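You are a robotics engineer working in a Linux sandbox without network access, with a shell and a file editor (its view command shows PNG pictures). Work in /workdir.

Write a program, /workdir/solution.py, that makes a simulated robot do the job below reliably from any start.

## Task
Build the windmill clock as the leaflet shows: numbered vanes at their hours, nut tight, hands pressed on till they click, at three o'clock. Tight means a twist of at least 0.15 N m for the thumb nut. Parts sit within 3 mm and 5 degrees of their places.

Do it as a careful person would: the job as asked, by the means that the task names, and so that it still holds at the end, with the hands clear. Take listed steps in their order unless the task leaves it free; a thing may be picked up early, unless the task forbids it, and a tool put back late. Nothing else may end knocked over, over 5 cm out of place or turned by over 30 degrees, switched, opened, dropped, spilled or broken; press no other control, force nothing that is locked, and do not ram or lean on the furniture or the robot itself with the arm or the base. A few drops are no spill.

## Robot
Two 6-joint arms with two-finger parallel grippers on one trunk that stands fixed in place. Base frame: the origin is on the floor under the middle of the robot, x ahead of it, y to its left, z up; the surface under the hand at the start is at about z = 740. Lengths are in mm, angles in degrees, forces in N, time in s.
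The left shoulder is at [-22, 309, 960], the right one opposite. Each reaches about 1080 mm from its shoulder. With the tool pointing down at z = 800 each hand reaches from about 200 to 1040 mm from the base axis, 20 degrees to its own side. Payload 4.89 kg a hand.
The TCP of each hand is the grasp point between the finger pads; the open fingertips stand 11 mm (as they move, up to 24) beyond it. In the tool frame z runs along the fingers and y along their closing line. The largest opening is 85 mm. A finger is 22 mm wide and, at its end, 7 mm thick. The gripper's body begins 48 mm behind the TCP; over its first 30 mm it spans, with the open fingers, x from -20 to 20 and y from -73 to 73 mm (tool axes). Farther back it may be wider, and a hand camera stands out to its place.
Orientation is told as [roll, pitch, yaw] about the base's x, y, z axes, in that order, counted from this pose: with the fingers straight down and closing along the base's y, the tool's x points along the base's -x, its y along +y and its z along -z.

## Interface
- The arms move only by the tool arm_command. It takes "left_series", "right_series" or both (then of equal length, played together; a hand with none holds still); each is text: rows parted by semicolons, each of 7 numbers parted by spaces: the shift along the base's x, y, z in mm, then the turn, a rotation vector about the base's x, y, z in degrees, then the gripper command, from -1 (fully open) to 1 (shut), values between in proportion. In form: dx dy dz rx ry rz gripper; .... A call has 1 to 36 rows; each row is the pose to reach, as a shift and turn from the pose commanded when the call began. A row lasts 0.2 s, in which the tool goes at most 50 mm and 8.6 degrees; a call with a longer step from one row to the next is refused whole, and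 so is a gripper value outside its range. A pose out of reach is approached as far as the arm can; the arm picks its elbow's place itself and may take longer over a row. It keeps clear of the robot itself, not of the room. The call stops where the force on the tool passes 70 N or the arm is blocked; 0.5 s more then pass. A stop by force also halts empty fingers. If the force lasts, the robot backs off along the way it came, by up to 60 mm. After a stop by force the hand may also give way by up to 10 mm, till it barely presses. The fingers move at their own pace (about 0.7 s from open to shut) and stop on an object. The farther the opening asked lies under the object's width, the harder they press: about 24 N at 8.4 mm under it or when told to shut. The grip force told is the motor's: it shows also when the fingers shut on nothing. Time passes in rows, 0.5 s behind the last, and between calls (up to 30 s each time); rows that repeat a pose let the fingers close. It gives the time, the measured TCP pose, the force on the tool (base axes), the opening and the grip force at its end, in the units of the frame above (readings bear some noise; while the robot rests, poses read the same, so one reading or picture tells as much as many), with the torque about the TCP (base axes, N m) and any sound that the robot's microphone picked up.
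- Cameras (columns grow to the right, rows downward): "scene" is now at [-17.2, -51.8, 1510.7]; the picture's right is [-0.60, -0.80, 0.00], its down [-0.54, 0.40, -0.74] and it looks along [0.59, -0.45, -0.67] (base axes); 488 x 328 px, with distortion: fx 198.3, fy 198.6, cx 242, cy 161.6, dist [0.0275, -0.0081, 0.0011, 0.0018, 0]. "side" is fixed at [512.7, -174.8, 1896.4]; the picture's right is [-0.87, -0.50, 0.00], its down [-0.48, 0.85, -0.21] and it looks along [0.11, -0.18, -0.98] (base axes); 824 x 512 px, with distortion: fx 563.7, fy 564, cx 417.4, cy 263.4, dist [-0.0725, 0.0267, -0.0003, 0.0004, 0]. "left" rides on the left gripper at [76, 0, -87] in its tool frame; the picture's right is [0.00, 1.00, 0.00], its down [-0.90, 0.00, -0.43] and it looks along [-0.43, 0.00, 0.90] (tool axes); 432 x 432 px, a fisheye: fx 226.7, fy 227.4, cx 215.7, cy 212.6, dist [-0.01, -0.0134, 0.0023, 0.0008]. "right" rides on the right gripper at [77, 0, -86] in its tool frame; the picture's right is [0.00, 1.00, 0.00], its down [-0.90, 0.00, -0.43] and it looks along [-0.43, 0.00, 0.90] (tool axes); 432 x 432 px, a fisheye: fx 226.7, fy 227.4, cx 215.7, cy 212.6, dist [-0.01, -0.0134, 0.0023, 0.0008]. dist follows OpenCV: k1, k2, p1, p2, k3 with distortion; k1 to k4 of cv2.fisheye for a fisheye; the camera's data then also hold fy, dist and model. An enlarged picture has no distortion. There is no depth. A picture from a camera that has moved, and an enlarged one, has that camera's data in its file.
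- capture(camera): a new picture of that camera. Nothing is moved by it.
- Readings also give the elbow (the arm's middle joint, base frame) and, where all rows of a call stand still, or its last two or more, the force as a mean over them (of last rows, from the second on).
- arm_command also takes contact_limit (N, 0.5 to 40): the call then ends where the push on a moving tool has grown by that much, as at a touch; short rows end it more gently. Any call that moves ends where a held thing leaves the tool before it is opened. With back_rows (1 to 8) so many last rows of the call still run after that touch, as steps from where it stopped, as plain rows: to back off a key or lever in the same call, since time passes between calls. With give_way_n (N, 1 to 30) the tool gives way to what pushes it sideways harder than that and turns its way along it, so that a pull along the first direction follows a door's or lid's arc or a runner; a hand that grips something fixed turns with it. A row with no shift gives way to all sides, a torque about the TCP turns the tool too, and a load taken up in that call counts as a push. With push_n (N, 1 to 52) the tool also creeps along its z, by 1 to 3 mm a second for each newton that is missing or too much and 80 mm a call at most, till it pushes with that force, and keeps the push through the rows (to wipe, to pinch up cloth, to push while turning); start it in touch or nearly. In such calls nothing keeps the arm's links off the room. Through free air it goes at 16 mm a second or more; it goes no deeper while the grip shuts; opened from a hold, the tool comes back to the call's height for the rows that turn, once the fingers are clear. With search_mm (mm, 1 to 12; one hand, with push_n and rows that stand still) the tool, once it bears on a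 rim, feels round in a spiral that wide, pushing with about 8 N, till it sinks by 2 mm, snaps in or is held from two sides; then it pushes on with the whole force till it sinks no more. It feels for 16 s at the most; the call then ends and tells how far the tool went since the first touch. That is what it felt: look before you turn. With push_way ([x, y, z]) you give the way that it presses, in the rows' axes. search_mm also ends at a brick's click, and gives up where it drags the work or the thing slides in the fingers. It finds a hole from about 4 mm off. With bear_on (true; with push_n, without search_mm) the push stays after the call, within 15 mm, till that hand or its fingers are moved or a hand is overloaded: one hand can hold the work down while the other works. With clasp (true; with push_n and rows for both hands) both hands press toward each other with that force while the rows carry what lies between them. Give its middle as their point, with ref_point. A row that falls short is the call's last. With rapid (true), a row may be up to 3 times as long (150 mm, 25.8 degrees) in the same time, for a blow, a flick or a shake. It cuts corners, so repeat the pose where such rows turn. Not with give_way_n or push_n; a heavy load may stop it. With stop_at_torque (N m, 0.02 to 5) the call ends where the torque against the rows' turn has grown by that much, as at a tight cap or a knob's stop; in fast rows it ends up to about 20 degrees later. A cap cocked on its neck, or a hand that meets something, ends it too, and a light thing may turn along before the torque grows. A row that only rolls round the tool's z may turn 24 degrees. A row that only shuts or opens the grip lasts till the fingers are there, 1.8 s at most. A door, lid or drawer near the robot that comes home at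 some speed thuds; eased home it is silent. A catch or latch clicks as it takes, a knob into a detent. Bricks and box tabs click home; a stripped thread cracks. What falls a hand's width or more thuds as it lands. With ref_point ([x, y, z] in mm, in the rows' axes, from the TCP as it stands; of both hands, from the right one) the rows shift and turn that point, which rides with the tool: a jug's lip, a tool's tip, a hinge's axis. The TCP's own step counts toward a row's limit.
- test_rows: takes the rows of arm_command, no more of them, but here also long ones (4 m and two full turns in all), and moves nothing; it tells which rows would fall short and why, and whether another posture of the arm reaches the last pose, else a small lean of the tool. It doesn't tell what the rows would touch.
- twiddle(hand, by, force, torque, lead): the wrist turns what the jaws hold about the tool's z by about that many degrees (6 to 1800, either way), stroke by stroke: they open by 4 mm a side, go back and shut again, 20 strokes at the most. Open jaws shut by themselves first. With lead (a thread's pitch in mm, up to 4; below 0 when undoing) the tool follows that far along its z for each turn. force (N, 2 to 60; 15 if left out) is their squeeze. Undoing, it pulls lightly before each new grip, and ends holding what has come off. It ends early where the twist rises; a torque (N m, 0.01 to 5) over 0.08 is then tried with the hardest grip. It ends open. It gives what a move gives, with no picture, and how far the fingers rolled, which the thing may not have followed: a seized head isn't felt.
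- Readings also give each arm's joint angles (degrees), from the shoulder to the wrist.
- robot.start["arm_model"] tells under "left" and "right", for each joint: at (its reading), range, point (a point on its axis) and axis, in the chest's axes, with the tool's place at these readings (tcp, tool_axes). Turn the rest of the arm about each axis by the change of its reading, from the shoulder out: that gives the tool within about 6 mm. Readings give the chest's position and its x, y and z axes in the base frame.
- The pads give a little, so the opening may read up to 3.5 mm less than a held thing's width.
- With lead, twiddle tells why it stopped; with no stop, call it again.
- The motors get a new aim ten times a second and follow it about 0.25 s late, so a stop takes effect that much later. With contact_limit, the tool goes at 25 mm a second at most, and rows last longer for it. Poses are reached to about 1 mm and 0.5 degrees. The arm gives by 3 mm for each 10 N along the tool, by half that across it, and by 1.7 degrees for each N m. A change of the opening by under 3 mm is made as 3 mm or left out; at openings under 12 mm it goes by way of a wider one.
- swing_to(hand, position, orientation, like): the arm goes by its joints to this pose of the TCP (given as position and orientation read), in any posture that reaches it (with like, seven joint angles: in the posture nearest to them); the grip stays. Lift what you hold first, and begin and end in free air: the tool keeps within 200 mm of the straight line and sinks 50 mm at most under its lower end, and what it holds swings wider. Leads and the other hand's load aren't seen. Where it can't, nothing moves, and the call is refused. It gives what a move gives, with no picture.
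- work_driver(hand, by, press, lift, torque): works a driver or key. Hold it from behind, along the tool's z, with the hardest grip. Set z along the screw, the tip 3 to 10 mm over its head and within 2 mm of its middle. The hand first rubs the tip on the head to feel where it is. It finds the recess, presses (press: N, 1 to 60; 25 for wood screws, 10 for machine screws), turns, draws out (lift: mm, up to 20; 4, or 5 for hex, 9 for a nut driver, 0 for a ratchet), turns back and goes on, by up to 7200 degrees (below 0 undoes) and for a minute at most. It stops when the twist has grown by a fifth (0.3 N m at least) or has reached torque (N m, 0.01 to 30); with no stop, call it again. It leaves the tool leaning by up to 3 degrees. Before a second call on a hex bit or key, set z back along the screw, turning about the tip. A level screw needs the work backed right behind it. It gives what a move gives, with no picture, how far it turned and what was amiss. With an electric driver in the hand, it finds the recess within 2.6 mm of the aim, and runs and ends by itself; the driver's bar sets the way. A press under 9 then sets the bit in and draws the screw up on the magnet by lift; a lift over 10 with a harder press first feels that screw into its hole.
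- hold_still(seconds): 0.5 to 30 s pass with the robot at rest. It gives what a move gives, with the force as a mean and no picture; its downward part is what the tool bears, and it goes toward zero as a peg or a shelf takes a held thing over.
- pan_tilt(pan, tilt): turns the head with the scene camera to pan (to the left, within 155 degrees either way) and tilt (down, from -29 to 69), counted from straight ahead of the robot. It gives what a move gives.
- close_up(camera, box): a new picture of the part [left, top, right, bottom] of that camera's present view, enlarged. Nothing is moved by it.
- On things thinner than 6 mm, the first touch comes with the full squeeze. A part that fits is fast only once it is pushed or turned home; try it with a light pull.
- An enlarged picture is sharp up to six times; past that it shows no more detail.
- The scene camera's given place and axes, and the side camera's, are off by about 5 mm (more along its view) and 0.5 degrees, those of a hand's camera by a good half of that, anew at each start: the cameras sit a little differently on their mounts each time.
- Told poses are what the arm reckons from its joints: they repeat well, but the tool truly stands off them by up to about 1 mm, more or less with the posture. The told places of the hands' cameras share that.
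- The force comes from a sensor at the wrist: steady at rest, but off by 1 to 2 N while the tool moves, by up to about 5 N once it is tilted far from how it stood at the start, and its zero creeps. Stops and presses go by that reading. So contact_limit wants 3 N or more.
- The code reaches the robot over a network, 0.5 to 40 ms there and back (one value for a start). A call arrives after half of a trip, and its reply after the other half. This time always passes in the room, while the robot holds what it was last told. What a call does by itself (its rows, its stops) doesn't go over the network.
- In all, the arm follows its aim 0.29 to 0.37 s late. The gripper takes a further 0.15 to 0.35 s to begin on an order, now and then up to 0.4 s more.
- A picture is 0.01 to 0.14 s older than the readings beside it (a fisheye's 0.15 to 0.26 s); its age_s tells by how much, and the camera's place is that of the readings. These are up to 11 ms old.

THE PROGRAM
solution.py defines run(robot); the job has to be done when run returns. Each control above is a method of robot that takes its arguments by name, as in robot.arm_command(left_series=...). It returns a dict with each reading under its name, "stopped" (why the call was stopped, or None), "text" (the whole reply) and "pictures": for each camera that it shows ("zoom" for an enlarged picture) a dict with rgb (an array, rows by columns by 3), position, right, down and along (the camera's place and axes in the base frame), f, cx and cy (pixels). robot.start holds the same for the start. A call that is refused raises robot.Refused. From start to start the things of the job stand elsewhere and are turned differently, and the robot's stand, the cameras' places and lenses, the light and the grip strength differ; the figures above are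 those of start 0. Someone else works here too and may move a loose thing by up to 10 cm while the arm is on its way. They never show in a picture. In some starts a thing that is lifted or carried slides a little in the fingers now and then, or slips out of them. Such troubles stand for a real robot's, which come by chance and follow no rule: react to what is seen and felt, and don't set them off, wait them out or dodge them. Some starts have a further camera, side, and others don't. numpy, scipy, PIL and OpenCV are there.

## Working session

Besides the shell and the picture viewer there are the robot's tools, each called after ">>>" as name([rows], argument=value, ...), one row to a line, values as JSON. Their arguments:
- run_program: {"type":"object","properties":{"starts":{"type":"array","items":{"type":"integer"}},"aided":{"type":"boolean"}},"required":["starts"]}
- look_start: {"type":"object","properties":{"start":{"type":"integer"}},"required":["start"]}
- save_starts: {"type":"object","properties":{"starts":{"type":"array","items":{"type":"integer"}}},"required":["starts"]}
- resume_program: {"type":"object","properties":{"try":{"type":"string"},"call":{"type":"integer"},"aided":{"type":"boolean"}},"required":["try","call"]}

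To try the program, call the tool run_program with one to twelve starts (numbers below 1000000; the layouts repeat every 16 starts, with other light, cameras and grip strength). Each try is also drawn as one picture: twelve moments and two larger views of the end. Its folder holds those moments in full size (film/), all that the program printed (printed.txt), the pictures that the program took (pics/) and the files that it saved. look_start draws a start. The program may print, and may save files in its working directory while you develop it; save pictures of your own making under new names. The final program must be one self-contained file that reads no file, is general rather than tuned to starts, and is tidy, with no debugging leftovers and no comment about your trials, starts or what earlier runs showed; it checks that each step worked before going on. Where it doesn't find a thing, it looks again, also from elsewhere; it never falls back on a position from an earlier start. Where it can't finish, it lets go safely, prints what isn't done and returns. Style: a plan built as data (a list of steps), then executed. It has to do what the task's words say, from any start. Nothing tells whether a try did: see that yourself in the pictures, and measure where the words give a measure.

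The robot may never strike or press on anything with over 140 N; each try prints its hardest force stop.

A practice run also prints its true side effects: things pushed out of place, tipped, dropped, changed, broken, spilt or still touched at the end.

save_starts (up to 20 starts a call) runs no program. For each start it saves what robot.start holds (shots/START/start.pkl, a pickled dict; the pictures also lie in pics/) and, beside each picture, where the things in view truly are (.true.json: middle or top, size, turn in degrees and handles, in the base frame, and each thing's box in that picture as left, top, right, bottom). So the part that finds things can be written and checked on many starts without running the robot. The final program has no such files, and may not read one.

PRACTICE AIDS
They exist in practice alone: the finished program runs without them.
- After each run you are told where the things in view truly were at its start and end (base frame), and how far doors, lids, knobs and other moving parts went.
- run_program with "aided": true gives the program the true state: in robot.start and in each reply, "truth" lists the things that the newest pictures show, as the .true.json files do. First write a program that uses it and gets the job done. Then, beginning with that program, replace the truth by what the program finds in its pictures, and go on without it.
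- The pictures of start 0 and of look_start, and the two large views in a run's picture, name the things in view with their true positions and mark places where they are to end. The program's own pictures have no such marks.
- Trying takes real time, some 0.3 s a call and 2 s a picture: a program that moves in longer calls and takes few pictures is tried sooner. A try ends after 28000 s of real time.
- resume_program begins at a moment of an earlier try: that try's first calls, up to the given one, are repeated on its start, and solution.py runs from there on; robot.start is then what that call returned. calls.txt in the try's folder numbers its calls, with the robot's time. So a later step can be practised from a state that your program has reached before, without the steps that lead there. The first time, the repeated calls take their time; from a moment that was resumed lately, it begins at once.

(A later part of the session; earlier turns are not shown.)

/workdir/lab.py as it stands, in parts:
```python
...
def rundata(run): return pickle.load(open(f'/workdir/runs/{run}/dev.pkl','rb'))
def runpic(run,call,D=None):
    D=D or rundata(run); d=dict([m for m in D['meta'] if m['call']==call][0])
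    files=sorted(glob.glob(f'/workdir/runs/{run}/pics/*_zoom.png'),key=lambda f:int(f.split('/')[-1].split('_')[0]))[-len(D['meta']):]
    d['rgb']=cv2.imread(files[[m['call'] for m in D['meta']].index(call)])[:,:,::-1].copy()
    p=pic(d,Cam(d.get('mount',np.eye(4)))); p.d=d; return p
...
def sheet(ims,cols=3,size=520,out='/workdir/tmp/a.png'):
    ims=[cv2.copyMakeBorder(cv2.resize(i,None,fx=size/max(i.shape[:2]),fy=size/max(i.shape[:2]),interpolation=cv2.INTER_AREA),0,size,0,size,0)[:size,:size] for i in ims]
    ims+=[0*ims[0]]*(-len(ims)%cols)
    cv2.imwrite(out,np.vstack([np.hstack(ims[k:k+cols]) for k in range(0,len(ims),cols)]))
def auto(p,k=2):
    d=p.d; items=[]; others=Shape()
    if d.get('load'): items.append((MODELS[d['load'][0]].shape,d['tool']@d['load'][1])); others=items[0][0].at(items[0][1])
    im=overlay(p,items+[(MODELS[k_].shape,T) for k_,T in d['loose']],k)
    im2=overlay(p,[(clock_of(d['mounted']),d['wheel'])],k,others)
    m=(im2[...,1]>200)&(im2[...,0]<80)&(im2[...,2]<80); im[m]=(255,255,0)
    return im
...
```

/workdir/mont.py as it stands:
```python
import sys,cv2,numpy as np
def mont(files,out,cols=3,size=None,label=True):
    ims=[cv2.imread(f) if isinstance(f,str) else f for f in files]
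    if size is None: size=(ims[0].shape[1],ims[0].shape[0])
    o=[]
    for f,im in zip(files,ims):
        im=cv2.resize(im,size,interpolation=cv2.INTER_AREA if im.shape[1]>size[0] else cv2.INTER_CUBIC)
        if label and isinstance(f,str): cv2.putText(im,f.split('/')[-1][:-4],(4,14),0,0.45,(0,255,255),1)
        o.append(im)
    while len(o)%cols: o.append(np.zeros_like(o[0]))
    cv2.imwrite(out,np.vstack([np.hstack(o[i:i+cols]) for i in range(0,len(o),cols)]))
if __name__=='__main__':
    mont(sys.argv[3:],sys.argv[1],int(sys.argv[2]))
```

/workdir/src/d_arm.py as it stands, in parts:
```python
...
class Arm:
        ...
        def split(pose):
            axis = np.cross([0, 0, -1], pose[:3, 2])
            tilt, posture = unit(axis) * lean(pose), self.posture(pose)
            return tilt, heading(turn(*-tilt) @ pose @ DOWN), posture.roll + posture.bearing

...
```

```bash
cd /workdir && sed -n 132,150p runs/032_start1/log.txt | cut -c1-220; sed -n 274,330p runs/032_start1/log.txt | cut -c1-220
```

```text
STEP 6 set vane (plain at 2) call 116
  == choose (('plain', 2), '[750.2 -360.8 749.9 | yaw -0.1 lean 0.0]', 'right', '[15.0 0.0 23.7 | yaw 180.0 lean 0.0]', 0.0, 40, 56, np.True_) cpu 0.0
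#117 t190/299 arm_ r approach<take  (764.5 -361.3 818.5) (-0.1 -0.1 -0.1) w 55.9 F (0.4 -0.7 0.6) Mz 0.0  
#119 pic right examine<approach
  == examine ('plain', '[750.5 -361.1 749.2 | yaw -0.1 lean 0.0]', np.float64(0.89), '(0.3 -0.3 -0.7 0.0 -0.0 0.0)') cpu 0.0
#120 t192/302 arm_ r take<bring  (764.5 -361.0 797.2) (-0.1 -0.1 -0.1) w 55.9 F (0.0 -0.6 0.6) Mz 0.0  
#121 t194/304 arm_ r take<bring {'contact_limit': 7} (765.3 -361.2 772.8) (-0.1 -0.1 -0.1) w 55.9 F (0.5 -0.6 0.3) Mz 0.01  
#122 t196/308 arm_ r set_opening<take  (765.3 -361.3 772.9) (-0.1 -0.1 -0.1) w 39.6 F (0.5 -0.7 0.5) Mz 0.0  
#123 t200/314 arm_ r carry<bring  (888.5 -106.8 811.0) (-0.1 -0.2 -60.1) w 39.6 F (0.0 -0.7 -0.1) Mz -0.01  
#125 pic right measure_load<measure_both
     fit measure_load 264 0.75 [881.0 -93.1 787.4 | yaw -59.4 lean 0.1] (-0.4 1.0 -0.0 0.0 0.0 0.7)
     fit track_wheel 2754 0.74 [835.7 -14.4 749.2 | yaw -0.1 lean 0.0] (-0.3 -0.0 0.0 0.0 0.0 0.0)
#126 t204/321 arm_ r settle<set_vane {'contact_limit': 9} (888.6 -108.1 793.0) (-0.1 -0.2 -60.6) w 39.6 F (-0.5 -0.7 3.4) Mz -0.02  
  == settle 0.1 cpu 0.0
#127 t205/324 arm_ r set_opening<let_go  (888.6 -108.2 791.2) (-0.1 -0.2 -60.6) w 48.5 F (0.1 -0.6 1.3) Mz 0.01  
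#128 t206/326 arm_ r let_go<release  (889.0 -108.3 836.2) (-0.1 -0.2 -60.6) w 48.5 F (0.3 -0.5 0.0) Mz -0.01  
#130 pic right look_at_seat<release
     fit track_wheel 2754 0.74 [835.6 -14.2 749.2 | yaw -0.1 lean 0.0] (-0.2 0.2 0.0 -0.0 0.0 -0.1)
STEP 7 set vane (plain at 4) call 130
STEP 13 check vanes call 228
#229 t370/610 arm_ l view<amiss  (830.9 13.0 939.0) (-6.3 -19.1 -6.2) w 45.6 F (0.0 -0.3 -1.1) Mz 0.0  
#230 t371/611 arm_ l view<amiss  (827.8 12.9 942.2) (-10.3 -17.4 2.1) w 45.6 F (0.0 -0.5 -0.6) Mz 0.01  
#232 pic left amiss<check_vanes
     fit track_wheel 4602 0.75 [834.9 -14.7 749.2 | yaw 0.3 lean 0.0] (-0.5 0.4 0.0 0.0 -0.0 -0.0)
#233 pic left confirms<amiss
#234 pic left confirms<amiss
#235 pic left confirms<amiss
#236 pic left confirms<amiss
#237 pic left confirms<amiss
#238 pic left confirms<amiss
#239 pic left confirms<amiss
#240 pic left confirms<amiss
#241 pic left confirms<amiss
#242 pic left confirms<amiss
#243 pic left confirms<amiss
#244 t377/642 arm_ l view<amiss  (814.5 22.1 939.5) (0.1 0.0 120.3) w 45.6 F (0.7 0.0 -0.3) Mz -0.01  
#246 pic left amiss<check_vanes
     fit track_wheel 4602 0.84 [834.8 -13.9 749.2 | yaw 0.2 lean 0.0] (-0.1 0.7 -0.0 0.0 0.0 -0.0)
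#247 pic left confirms<amiss
  == amiss [] cpu 0.7
STEP 14 set cover (cover at 12) call 247
  == choose (('cover', 12), '[939.3 -258.4 749.9 | yaw 4.6 lean 0.0]', 'right', '[-0.0 -0.0 28.8 | yaw -150.0 lean 0.0]', 0.0, 40, 56, np.True_) cpu 0.0
#248 t382/651 arm_ l park<approach  (440.0 356.2 1029.7) (-0.3 0.2 -0.1) w 45.6 F (1.0 -0.2 -0.5) Mz 0.0  
#249 t386/657 arm_ r approach<take  (938.5 -258.2 824.0) (0.2 -0.1 34.3) w 56.4 F (0.1 -0.7 0.1) Mz 0.0  
#251 pic right examine<approach
  == examine None cpu 0.8
#252 t390/664 arm_ r view<survey  (804.5 -273.4 1152.4) (1.9 -10.0 0.0) w 56.4 F (0.1 -0.6 -0.8) Mz 0.02  
#254 pic right survey<find
#255 pic right survey<find
#256 pic right survey<find
#257 pic right survey<find
     fit survey 834 0.85 [836.0 -13.5 749.2 | yaw -0.2 lean 0.0] (0.2 0.8 -0.0 0.0 0.0 -0.4)
  == survey ((np.float64(30.76040213720871), np.float64(-244.5029303572855), 0), [('hour hand', '[855.2 -364.0 749.2 | yaw -0.1 lean 0.0]', np.float64(0.84)), ('minute hand', '[855.0 -418.8 749.2 | yaw -0.2 lean 0.0]', n
  == choose (('cover', 12), '[908.7 -205.8 749.2 | yaw 5.2 lean 0.0]', 'right', '[0.0 0.0 28.8 | yaw 30.0 lean 0.0]', 0.0, 40, 56, np.True_) cpu 0.0
#258 t406/693 arm_ r approach<take  (907.9 -205.4 823.2) (0.3 0.0 -144.7) w 56.4 F (0.4 -0.7 0.6) Mz -0.01  
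#260 pic right examine<approach
  == examine ('cover', '[908.6 -205.9 749.2 | yaw 5.2 lean 0.0]', np.float64(0.68), '(-0.2 -0.1 0.0 -0.0 0.0 0.0)') cpu 1.1
#261 t409/698 arm_ r take<bring  (908.1 -205.5 802.5) (0.3 0.0 -144.7) w 56.4 F (0.2 -0.5 0.1) Mz 0.0  
#262 t411/700 arm_ r take<bring {'contact_limit': 7} (908.2 -205.5 778.4) (0.3 0.1 -144.7) w 56.4 F (0.2 -0.6 0.5) Mz -0.01  
#263 t412/704 arm_ r set_opening<take  (908.2 -205.5 778.6) (0.3 0.1 -144.7) w 39.6 F (0.3 -0.7 0.5) Mz -0.02  
#264 t415/715 arm_ r carry<bring  (833.6 -14.0 860.5) (0.4 0.1 -119.8) w 39.6 F (0.1 -0.5 -0.3) Mz -0.03  
#266 pic right measure_load<measure_both
     fit measure_load 292 0.60 [833.4 -13.9 831.0 | yaw 30.1 lean 0.1] (-0.7 0.2 0.0 -0.0 0.0 0.0)
     fit track_wheel 4602 0.66 [835.5 -14.5 749.2 | yaw -0.0 lean 0.0] (0.8 -0.6 0.0 0.0 0.0 -0.3)
#267 t418/721 arm_ r line_up<bring  (835.5 -15.0 860.7) (0.4 0.1 -119.8) w 39.6 F (0.0 -0.4 -0.2) Mz -0.03  
#269 pic right measure_load<measure_both
     fit measure_load 292 0.60 [835.3 -14.7 831.3 | yaw 30.1 lean 0.1] (-0.1 0.4 0.0 0.0 0.0 0.0)
     fit track_wheel 4602 0.66 [835.6 -14.3 749.2 | yaw -0.0 lean 0.0] (0.1 0.1 0.0 0.0 0.0 -0.0)
#270 t423/737 arm_ r settle<set_cover {'contact_limit': 9} (836.1 -14.0 818.3) (0.9 0.3 -119.7) w 39.6 F (0.0 -0.7 1.5) Mz -0.01  STOP stopped in row 19 (right hand): the force on the tool changed by as much as was asked
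  == settle 9.9 cpu 0.1
#271 t424/741 arm_ r set_opening<let_go  (835.0 -14.8 817.7) (0.5 0.1 -119.7) w 48.5 F (0.3 -0.5 0.3) Mz -0.01  
#272 t426/743 arm_ r let_go<release  (835.4 -14.9 863.2) (0.5 0.1 -119.7) w 48.5 F (0.3 -0.9 -0.4) Mz -0.04  
#274 pic right look_at_seat<release
     fit track_wheel 4602 0.69 [835.7 -14.4 749.2 | yaw -0.1 lean 0.0] (0.1 -0.1 0.0 0.0 0.0 -0.0)
PRINT set cover (cover at 12): the cover does not sit on its place
#275 t429/749 arm_ r view<find_wheel  (817.1 -44.3 958.6) (0.2 0.0 -120.2) w 48.5 F (0.2 -0.7 -0.4) Mz -0.04  
```

```bash
cd /workdir && cat > tmp/v.py <<'E'
import sys
from lab import *
R=sys.argv[1]; D=rundata(R); calls=[m['call'] for m in D['meta']]
cs=[c for c in map(int,sys.argv[2].split(','))]
sheet([auto(runpic(R,min(calls,key=lambda k:abs(k-c)),D)) for c in cs],int(sys.argv[3]) if len(sys.argv)>3 else 3,int(sys.argv[4]) if len(sys.argv)>4 else 560)
E
PYTHONPATH=. python3 tmp/v.py 032_start1 130,228,232,237,258,263
```

```text
Traceback (most recent call last):
  File "/workdir/tmp/v.py", line 2, in <module>
    from lab import *
  File "/workdir/lab.py", line 2, in <module>
    from mont import mont
  File "/workdir/mont.py", line 1, in <module>
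    import sys,cv2,numpy as np
ModuleNotFoundError: No module named 'cv2'
```

View /workdir/tmp/a.png

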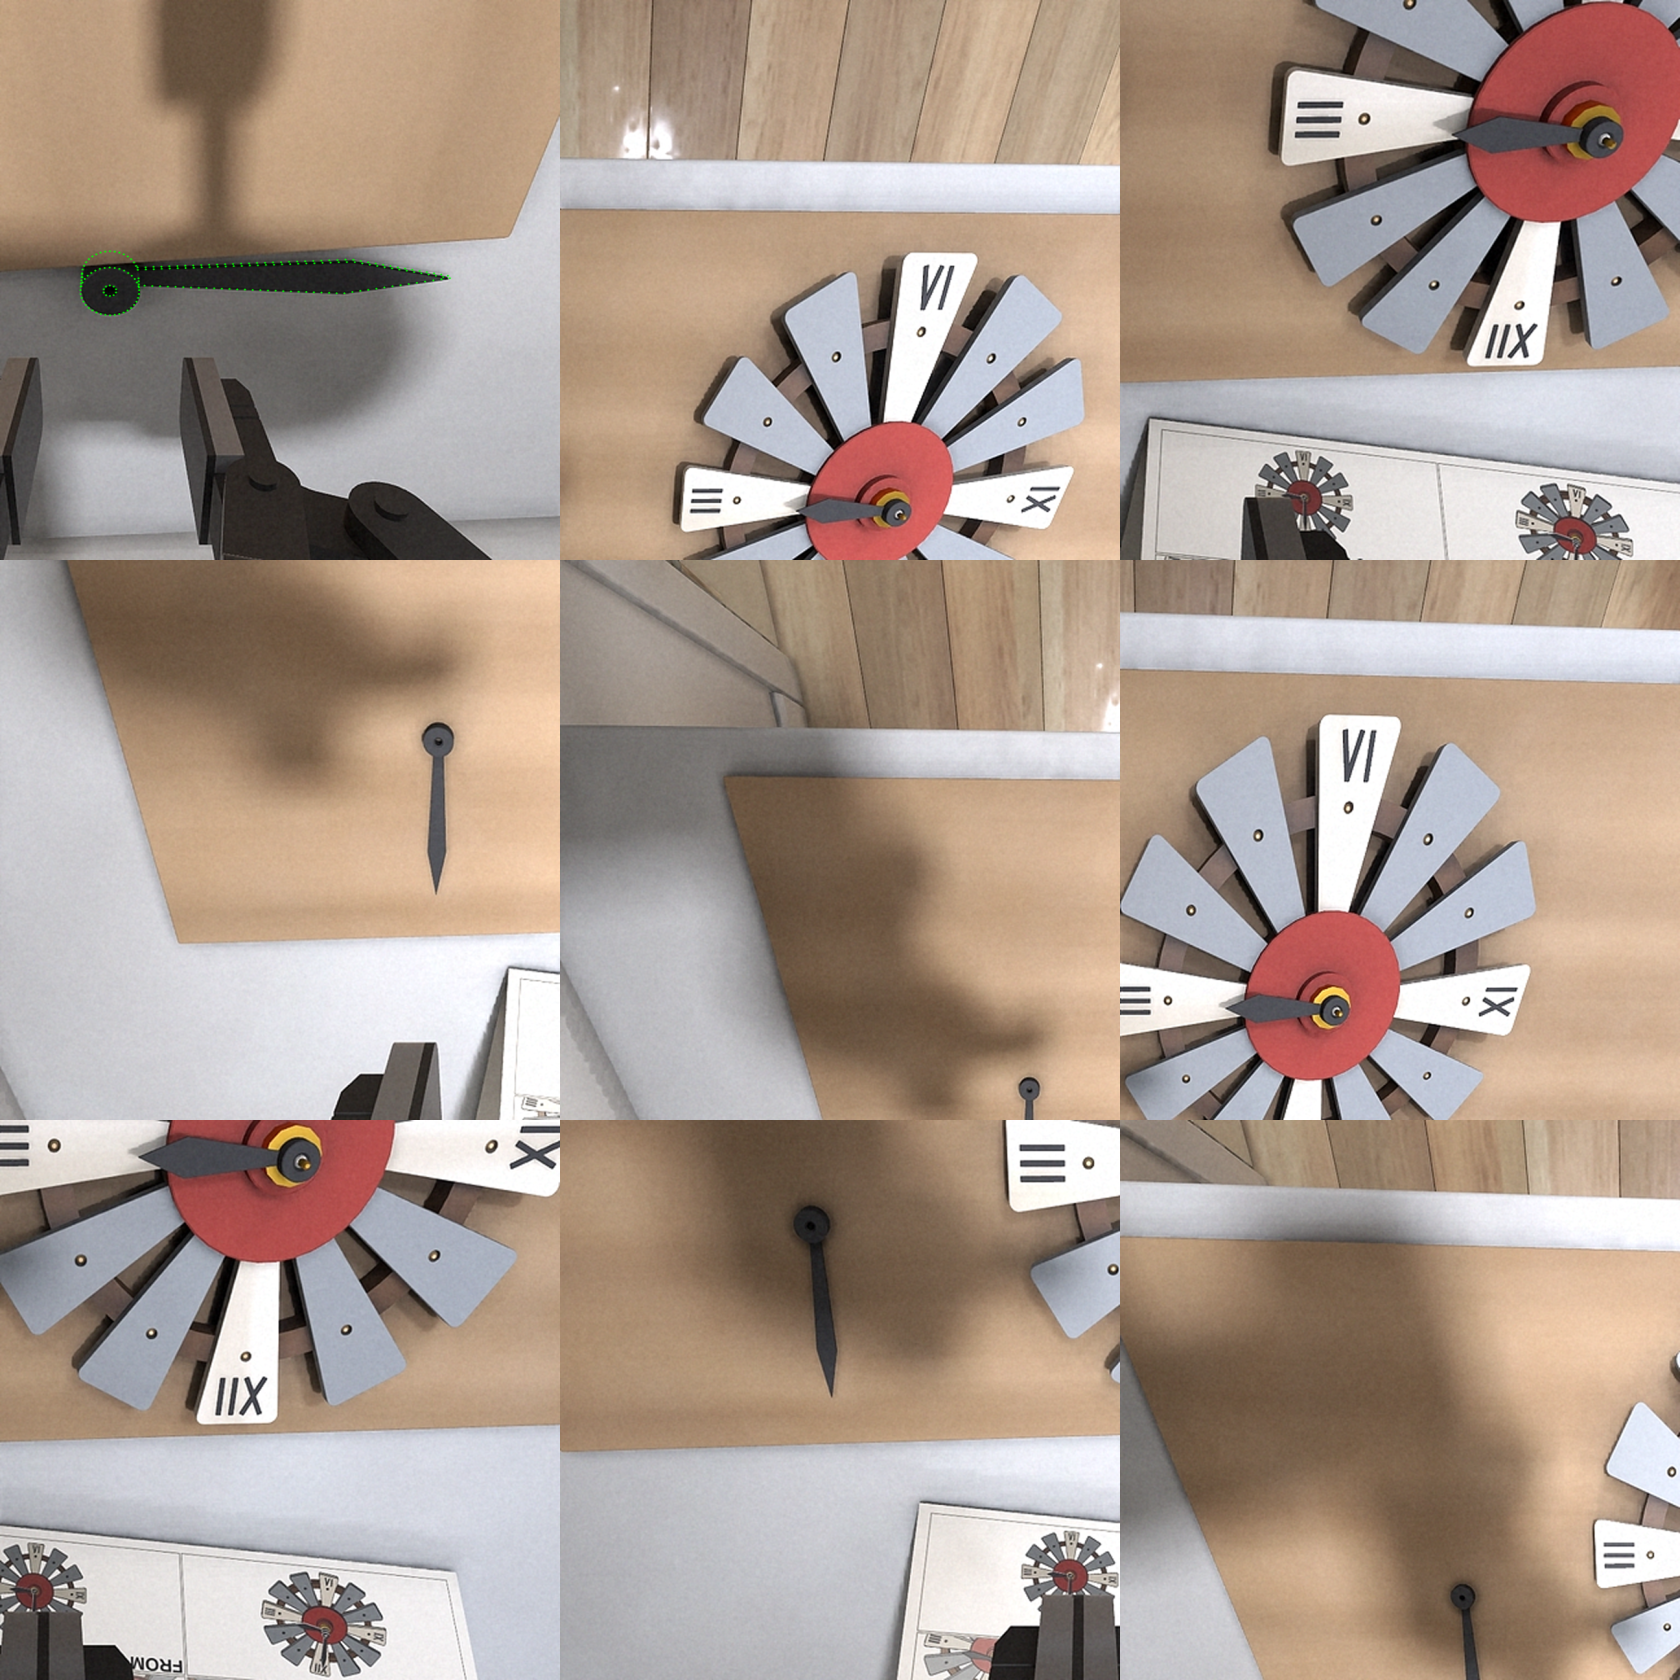

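```bash
cd /workdir && ls && wc -l src/* && cat tmp/v.py && cat lab.py && ls runs | tail -12
```

```text
__pycache__
dev.py
exp
lab.py
meas.py
meas2.py
mk.sh
mont.py
pics
runs
shots
show.py
solution.py
src
start0
tmp
   97 src/a_head.py
  264 src/b_shapes.py
  226 src/c_vision.py
  148 src/d_arm.py
  312 src/e_scene.py
  177 src/f_planner.py
  406 src/g_job.py
 1630 total
import sys
from lab import *
R=sys.argv[1]; D=rundata(R); calls=[m['call'] for m in D['meta']]
cs=[c for c in map(int,sys.argv[2].split(','))]
sheet([auto(runpic(R,min(calls,key=lambda k:abs(k-c)),D)) for c in cs],int(sys.argv[3]) if len(sys.argv)>3 else 3,int(sys.argv[4]) if len(sys.argv)>4 else 560)
import pickle,json,time,glob,sys
from mont import mont
def load(*names):
    g={}
    exec(compile(''.join(open(f'/workdir/src/{n}.py').read() for n in names),'sol','exec'),g); return g
globals().update({k:v for k,v in load('a_head','b_shapes','c_vision').items() if not k.startswith('__')})
class Cam:
    def __init__(s,mount=np.eye(4)): s.mount=mount
def pic(d,cam):
    hand=gripper(d['width']).at(d['tool']) if 'tool' in d else Shape()
    p=Picture(d,cam,hand); p.rgb=d['rgb']; return p
def overlay(p,items,k=2,others=Shape()):
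    im=cv2.resize(p.rgb[:,:,::-1],None,fx=k,fy=k,interpolation=cv2.INTER_CUBIC)
    for shape,pose in items:
        P,_=shape.edges(apply(inv(pose),p.place[:3,3])); P=apply(pose,P); P=P[p.shows(P)&~others.hides(P,p.place[:3,3])]
        for u in p.project(P): cv2.circle(im,(int((u[0]*k+(k-1)/2)*16),int((u[1]*k+(k-1)/2)*16)),14,(0,255,0),-1,cv2.LINE_AA,4)
    return im
def ps(T): return '[%.1f %.1f %.1f | yaw %.1f lean %.1f]'%(*T[:3,3],heading(T),lean(T))
G=load('a_head','b_shapes','c_vision','d_arm','e_scene','f_planner','g_job'); globals().update({k:v for k,v in G.items() if not k.startswith('__')})
class FakeRobot:
    def __init__(s,n): s.start=pickle.load(open(f'/workdir/shots/{n%16}/start.pkl','rb'))
def truth(n):
    T={}
    for f in glob.glob(f'/workdir/shots/{n%16}/pics/*.true.json'):
        for t in json.load(open(f))['things']: T[(t['name'],tuple(t['centre']))]=t
    return list(T.values())
NAMES={'plain vane':'plain','number three vane':'III','number six vane':'VI','number nine vane':'IX','hub cover':'cover','thumb nut':'nut','hour hand':'hour hand','minute hand':'minute hand'}
def rundata(run): return pickle.load(open(f'/workdir/runs/{run}/dev.pkl','rb'))
def runpic(run,call,D=None):
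    D=D or rundata(run); d=dict([m for m in D['meta'] if m['call']==call][0])
    files=sorted(glob.glob(f'/workdir/runs/{run}/pics/*_zoom.png'),key=lambda f:int(f.split('/')[-1].split('_')[0]))[-len(D['meta']):]
    d['rgb']=cv2.imread(files[[m['call'] for m in D['meta']].index(call)])[:,:,::-1].copy()
    p=pic(d,Cam(d.get('mount',np.eye(4)))); p.d=d; return p
def clock_of(mounted): return FRAME+joined(MODELS[k].shape.at(seat(k,h)) for k,h in mounted)
def sheet(ims,cols=3,size=520,out='/workdir/tmp/a.png'):
    ims=[cv2.copyMakeBorder(cv2.resize(i,None,fx=size/max(i.shape[:2]),fy=size/max(i.shape[:2]),interpolation=cv2.INTER_AREA),0,size,0,size,0)[:size,:size] for i in ims]
    ims+=[0*ims[0]]*(-len(ims)%cols)
    cv2.imwrite(out,np.vstack([np.hstack(ims[k:k+cols]) for k in range(0,len(ims),cols)]))
def auto(p,k=2):
    d=p.d; items=[]; others=Shape()
    if d.get('load'): items.append((MODELS[d['load'][0]].shape,d['tool']@d['load'][1])); others=items[0][0].at(items[0][1])
    im=overlay(p,items+[(MODELS[k_].shape,T) for k_,T in d['loose']],k)
    im2=overlay(p,[(clock_of(d['mounted']),d['wheel'])],k,others)
    m=(im2[...,1]>200)&(im2[...,0]<80)&(im2[...,2]<80); im[m]=(255,255,0)
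    return im
class FakeLink:
    def __init__(s,start): s.robot=type('R',(),{'start':start})(); s.reading=start
def scene_at(run,call,D=None):
    D=D or rundata(run); d=[m for m in D['meta'] if m['call']==call][0]
    S=Scene(FakeLink(D['start'])); S.wheel,S.board,S.mounted=d['wheel'],d['board'],list(d['mounted']); S.loose=[Part(k,T) for k,T in d['loose']]
    return S
028_start2
029_start2
030_start2
031_start2
032_start0
032_start1
032_start10
032_start13
032_start14
032_start5
032_start6
032_start7
```

```bash
cd /workdir && cat src/a_head.py src/b_shapes.py
```

```text
"""Builds the windmill clock: vanes, hub cover, thumb nut, hour hand and minute hand.

Parts are found by fitting their edges in the hand cameras' pictures. Each is picked up, measured
again in the fingers, set on its place under a force limit and checked before the next step begins.
Lengths are in mm and angles in degrees; a pose is a 4 x 4 matrix in the robot's base frame.
"""
import functools
import itertools
from collections import Counter, namedtuple

import cv2
import numpy as np
from scipy.spatial import ConvexHull, KDTree
from scipy.spatial.transform import Rotation

# What to do, in the leaflet's order: a method of Job, the kind of part and the hour at which it points.
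Step = namedtuple("Step", "action kind hour", defaults=(None, None))
PLAN = [
    Step("look_round"),
    Step("draw_frame_near"),
    Step("set_vane", "III", 3),
    Step("set_vane", "VI", 6),
    Step("set_vane", "IX", 9),
    *(Step("set_vane", "plain", hour) for hour in (1, 2, 4, 5, 7, 8, 10, 11)),
    Step("check_vanes"),
    Step("set_cover", "cover", 12),
    Step("start_nut", "nut", 12),
    Step("tighten_nut", "nut", 12),
    Step("press_hand", "hour hand", 3),
    Step("press_hand", "minute hand", 12),
    Step("check_clock"),
]

TABLE = 740.0          # rough height of the table top
BOARD_THICKNESS = 9.0
FULL_OPENING = 85.0


class Trouble(Exception):
    """A step did not go as planned; it may be tried again."""


# ---------------------------------------------------------------- poses

def rigid(rotation=np.eye(3), place=(0, 0, 0)):
    pose = np.eye(4)
    pose[:3, :3], pose[:3, 3] = rotation, place
    return pose


def turn(x=0.0, y=0.0, z=0.0):
    """The pose that turns by this rotation vector."""
    return rigid(Rotation.from_rotvec([x, y, z], degrees=True).as_matrix())


def shift(x=0.0, y=0.0, z=0.0):
    return rigid(place=(x, y, z))


def level(x, y, z, yaw=0.0):
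    return shift(x, y, z) @ turn(z=yaw)


def nudged(pose, change):
    """The pose shifted by change[:3] and turned about its own origin by change[3:], base axes."""
    return rigid(turn(*change[3:])[:3, :3] @ pose[:3, :3], pose[:3, 3] + change[:3])


def difference(pose, start):
    """The change that nudges start to pose."""
    spin = Rotation.from_matrix(pose[:3, :3] @ start[:3, :3].T).as_rotvec(degrees=True)
    return np.r_[pose[:3, 3] - start[:3, 3], spin]


def apply(pose, points):
    return np.asarray(points, float) @ pose[:3, :3].T + pose[:3, 3]


def lean(pose):
    """How far the pose's z axis is from the vertical, up or down."""
    return np.degrees(np.arccos(np.clip(abs(pose[..., 2, 2]), 0, 1)))


def heading(pose):
    return np.degrees(np.arctan2(pose[1, 0], pose[0, 0]))


def wrapped(angle, period=360.0):
    return (angle + period / 2) % period - period / 2


def unit(vectors):
    return vectors / np.maximum(norm(vectors, axis=-1, keepdims=True), 1e-9)


inv, norm = np.linalg.inv, np.linalg.norm
DOWN = turn(y=180)     # the tool with its fingers straight down, closing along the base's y


# ---------------------------------------------------------------- shapes

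class Shape:
    """A thing as points along its edges, round shafts (foot, head, radius) and convex lumps."""

    def __init__(self, points=(), tangents=(), shafts=(), lumps=()):
        self.points, self.tangents = np.reshape(points, (-1, 3)), np.reshape(tangents, (-1, 3))
        self.shafts, self.lumps = list(shafts), list(lumps)

    def __add__(self, other):
        return Shape(np.vstack([self.points, other.points]),
                     np.vstack([self.tangents, other.tangents]),
                     self.shafts + other.shafts, self.lumps + other.lumps)

    def at(self, pose):
        shafts = [(apply(pose, foot), apply(pose, head), r) for foot, head, r in self.shafts]
        back = inv(pose)
        return Shape(apply(pose, self.points), self.tangents @ pose[:3, :3].T, shafts,
                     [planes @ back for planes in self.lumps])

    def clearance(self, points):
        """About how near the points come to the lumps; below zero if one is inside."""
        return min((points @ planes[:, :3].T + planes[:, 3]).max(1).min(initial=np.inf)
                   for planes in self.lumps)

    def hides(self, points, eye):
        hidden = np.zeros(len(points), bool)
        for planes in self.lumps:
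            outside = points @ planes[:, :3].T + planes[:, 3] + 0.15
            rate = (eye - points) @ planes[:, :3].T + 1e-9
            crossing = -outside / rate
            hidden |= (np.where(rate < 0, crossing, 0).max(1).clip(0)
                       < np.where(rate > 0, crossing, 1).min(1).clip(None, 1))
        return hidden

    def edges(self, eye):
        """The points and tangents of the edges and shaft outlines that face the eye."""
        points, tangents = [self.points], [self.tangents]
        for foot, head, radius in self.shafts:
            axis = unit(head - foot)
            toward = eye - foot - axis * np.dot(eye - foot, axis)
            sine = min(radius / max(norm(toward), 1e-6), 1)
            count = int(norm(head - foot) / 1.5)
            stem = foot + np.outer((np.arange(count) + 0.5) / count, head - foot)
            for side in (-1, 1):
                aside = side * np.sqrt(1 - sine ** 2) * np.cross(axis, unit(toward))
                points.append(stem + radius * (sine * unit(toward) + aside))
                tangents.append(np.tile(axis, (count, 1)))
        points, tangents = np.vstack(points), np.vstack(tangents)
        seen = ~self.hides(points, eye)
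        return points[seen], tangents[seen]


def joined(shapes):
    return sum(shapes, Shape())


def circle(radius, corners=96):
    angles = np.arange(corners) * 2 * np.pi / corners
    return radius * np.c_[np.cos(angles), np.sin(angles)]


def mirrored(half):
    """An outline from its half on one side of the x axis."""
    return np.array(half + [(x, -y) for x, y in half[::-1] if y])


def rectangle(x, y):
    return mirrored([(-x, y), (x, y)])


def rim(outline, z, step=2.5):
    loop = np.c_[np.vstack([outline, outline[:1]]), np.full(len(outline) + 1, z)]
    sides = np.diff(loop, axis=0)
    ends = np.cumsum(norm(sides, axis=1))
    count = max(10, round(ends[-1] / step))
    along = (np.arange(count) + 0.5) * ends[-1] / count
    side = np.searchsorted(ends, along)
    tangents = unit(sides[side])
    return Shape(loop[side + 1] - tangents * (ends[side] - along)[:, None], tangents)


def lump(corners):
    return Shape(lumps=[np.unique(ConvexHull(corners).equations.round(6), axis=0)])


def block(outline, bottom, top):
    return lump([(x, y, z) for x, y in outline for z in (bottom, top)])


def slab(outline, bottom, top, step=2.5):
    return rim(outline, bottom, step) + rim(outline, top, step) + block(outline, bottom, top)


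def shaft(radius, bottom, top):
    return (block(circle(radius, 24 if radius > 5 else 8), bottom, top)
            + Shape(shafts=[(np.array([0, 0, bottom]), np.array([0, 0, top]), radius)]))


def disc(radius, bottom, top, step=2.5):
    return shaft(radius, bottom, top) + rim(circle(radius), bottom, step) + rim(circle(radius), top, step)


def hole(radius, z, x=0.0):
    return rim(circle(radius) + (x, 0), z, 1.5)


def fingertip(width):
    """How far the fingertips stand beyond the TCP at this opening."""
    return np.interp(width, [0, 20, 30, 40, 50, 65, 85], [23.8, 24, 23.3, 22.2, 20.7, 17.5, 11])


@functools.lru_cache(None)
def gripper(width):
    """The fingers, their links and the body in the tool frame, with points on the outer corners."""
    half, tip = width / 2, fingertip(width)
    pad = [(half, tip), (half + 7, tip), (half + 14, tip - 20), (half + 14, tip - 38), (half, tip - 38)]
    links = [(half + 6, tip - 32), (half + 20, tip - 32), (half + 31, -48), (12, -48)]
    shape = block(rectangle(20, 73), -78, -48) + rim(rectangle(20, 73), -48, 10)
    for side in (-1, 1):
        shape += lump([(x, side * y, z) for x in (-11, 11) for y, z in pad])
        shape += lump([(x, side * y, z) for x in (-19, 19) for y, z in links])
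        shape += rim(rectangle(11, 3.5) + (0, side * (half + 3.5)), tip, 2)
    return shape


CAMERA_HOUSING = slab(rectangle(40, 25) + (60, 0), -115, -68, 10)
VANE = (slab(mirrored([(-59.9, 6.9), (54.1, 24), (56.2, 23.8), (58.1, 22.8), (59.4, 21.1), (59.8, 19)]), 0, 8.8)
        + hole(2.85, 8.8, -49) + hole(2.85, 8.8, 18))
COVER = disc(55.7, 0, 5.1, 4) + disc(19.9, 5.1, 15.2) + hole(4.35, 15.2)
NUT = slab(circle(13.5, 12), 0, 10, 1.4) + hole(4.3, 10)
HUB = shaft(9, 0, 8.5) + rim(circle(9), 0, 1.5) + rim(circle(9), 9.2, 1.5)
HOUR_HAND = HUB + hole(3.05, 8.5) + slab(mirrored([(0, 2.3), (51.9, 9), (74.2, 0)]), 0, 1.3)
MINUTE_HAND = HUB + hole(2, 8.5) + slab(mirrored([(0, 2.6), (75.6, 6.1), (108.2, 0)]), 0, 1.3)
SPINDLE_TOP = 75.0
THREAD_LENGTH, THREAD_PITCH = 7.7, 1.25       # the nut's way down the spindle, and for each turn
BOARD_SIZE = np.array([350.0, 900.0])
BOARD = slab(rectangle(*BOARD_SIZE / 2), -BOARD_THICKNESS, 0, 6)


def clock_frame():
    """The wheel with its pins and spindle: origin on the board, x toward twelve o'clock."""
    inner, outer = circle(102.6, 24), circle(117.8, 24)
    shape = disc(53.5, 0, 20, 4) + shaft(4, 20, 55) + disc(2.85, 57, 67.5, 1) + shaft(1.75, 67.5, SPINDLE_TOP)
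    shape += joined(rim(circle(radius), z, 5) for radius in (101.6, 117.8) for z in (1, 20))
    shape += joined(block([inner[k], outer[k], outer[k - 1], inner[k - 1]], 1, 20) for k in range(24))
    shape += joined(slab(mirrored([(50, 6), (104, 6)]), 4, 17.5, 4).at(turn(z=a)) for a in (0, 120, 240))
    pin = shaft(2.4, 20, 24.6) + rim(circle(2.4), 20) + rim(circle(1.15), 28)
    return shape + joined(pin.at(turn(z=a) @ shift(r)) for a in range(0, 360, 30) for r in (43, 110))


FRAME = clock_frame()
NUMERALS = {  # strokes from bottom to top, as places along the line of writing
    "III": [(-6.5, -6.5), (0, 0), (6.5, 6.5)],
    "VI": [(-3.7, -9), (-3.7, 1.6), (8.3, 8.3)],
    "IX": [(-8.3, -8.3), (-1.6, 9), (9, -1.6)],
}


Grasp = namedtuple("Grasp", "cost tool width opening")
STYLES = ([(0, 1.5, 16, 0), (0, 1.5, 9, 6), (0, 3, 9, 12), (0, 4.5, 9, 24)]     # roll, gap, room, cost
          + [(roll, 4, 12, 25 + abs(roll)) for roll in (-18, -12, -6, 6, 12, 18)])


@functools.lru_cache(None)
def tilted_tool(roll, pitch):
    return turn(x=roll) @ turn(y=pitch) @ DOWN


def grasps(foot, width, height, cost=0.0, touch=0.0, pitches=range(-30, 55, 6)):
    """Tool poses in a part's frame that grip two sides which rise from the foot, and meet them at x = touch.

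    The tool may pitch about the closing line and roll across it. The higher fingertip stays by a gap
    over the foot, and the fingers come down with some room to spare.
    """
    found = []
    for pitch, (roll, gap, room, extra) in itertools.product(pitches, STYLES):
        sine = np.sin(np.radians(pitch))
        middle = gap + 11 * abs(sine)
        if middle - touch * sine < height - 2.5:
            tips = foot @ shift(z=middle - width / 2 * np.sin(np.radians(abs(roll)))) @ tilted_tool(roll, pitch)
            found.append(Grasp(cost + extra + 0.3 * abs(pitch), tips @ shift(z=-fingertip(width)),
                               round(width), round(width) + room))
    return found


def vane_grasps(x):
    """A vane tapers: it is held by the pads' corners at its wide end, or by their edges if these are steep."""
    cost = 0.25 * abs(x - 15)
    return (grasps(level(x, 0, 0), 35.3 + 0.3 * x, 8.8, cost, 11)
            + grasps(level(x, 0, 0, 180), 35.3 + 0.3 * x, 8.8, cost, -11)
            + grasps(level(x, 0, 0, 180), 32.3 + 0.3 * x, 8.8, cost + 8, 11, range(36, 55, 6)))


def hub_grasps(yaw):
    """A hand is held by its hub; a finger may stand over its blade."""
    blade = 1.5 * bool(yaw % 180)
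    return [grasp for x in (0, -4, 4, -7, 7)
            for grasp in grasps(turn(z=yaw) @ shift(x, 0, blade), 18, 9.3 - blade, 5 * blade + 2 * abs(x), -x)]


def nut_grasps(yaw):
    return [grasp for x in (0, -5, 5) for grasp in grasps(turn(z=yaw + 15) @ shift(x), 26, 10, 2 * abs(x), -x)]


class Model:
    """A kind of part.

    face is the height of its plainest outline and symmetry the turn after which it looks the same.
    seat is where it sits on the wheel when it points at twelve, hover the height at which it is lined up
    with the seat, and most_lean how far the tool may lean there. dark are points at which it is black.
    """

    def __init__(self, shape, face, symmetry, seat, hover, most_lean, grasps, dark=()):
        self.shape, self.face, self.symmetry, self.dark = shape, face, symmetry, dark
        self.seat, self.rise, self.most_lean = seat, hover - seat[2, 3], most_lean
        self.grasps = list(itertools.chain(*grasps))
        self.costs, self.tools = np.array([g.cost for g in self.grasps]), np.array([g.tool for g in self.grasps])


def hand_model(shape, height):
    length = shape.points[:, 0].max()
    dark = np.vstack([hole(5.5, 0).points[::3], np.linspace((12, 0, 0), (0.85 * length, 0, 0), 12)])
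    return Model(shape, 0.7, 360, shift(z=height), 82, 13, map(hub_grasps, YAWS), dark)


YAWS = range(0, 360, 30)
VANE_MODEL = Model(VANE, 8.8, 360, shift(92, 0, 20), 38, 50, map(vane_grasps, range(-39, 43, 9)))
MODELS = {
    **{name: VANE_MODEL for name in (*NUMERALS, "plain")},
    "cover": Model(COVER, 5.1, 30, shift(z=29.8), 82, 19, (grasps(level(0, 0, 5.1, yaw), 40, 10) for yaw in YAWS)),
    "nut": Model(NUT, 10, 30, shift(z=45), 82, 13, map(nut_grasps, YAWS)),
    "hour hand": hand_model(HOUR_HAND, 57.4),
    "minute hand": hand_model(MINUTE_HAND, 68),
}


class Part:
    """A part and its pose; score tells how well it was seen."""

    def __init__(self, kind, pose, score=1.0):
        self.kind, self.pose, self.score, self.model = kind, pose, score, MODELS[kind]

    @property
    def points(self):
        return apply(self.pose, self.model.shape.points)

    @property
    def middle(self):
        points = self.model.shape.points
        return apply(self.pose, (points.min(0) + points.max(0)) / 2)

    def is_at(self, other):
        """Whether the two can only be the same thing."""
        turned = abs(wrapped(heading(self.pose) - heading(other.pose), self.model.symmetry))
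        if self.model is not other.model:
            return norm((self.pose - other.pose)[:3, 3]) < 6
        return norm((self.middle - other.middle)[:2]) < (30 if turned < 20 else 12)


def seat(kind, hour):
    return turn(z=-30 * hour) @ MODELS[kind].seat
```

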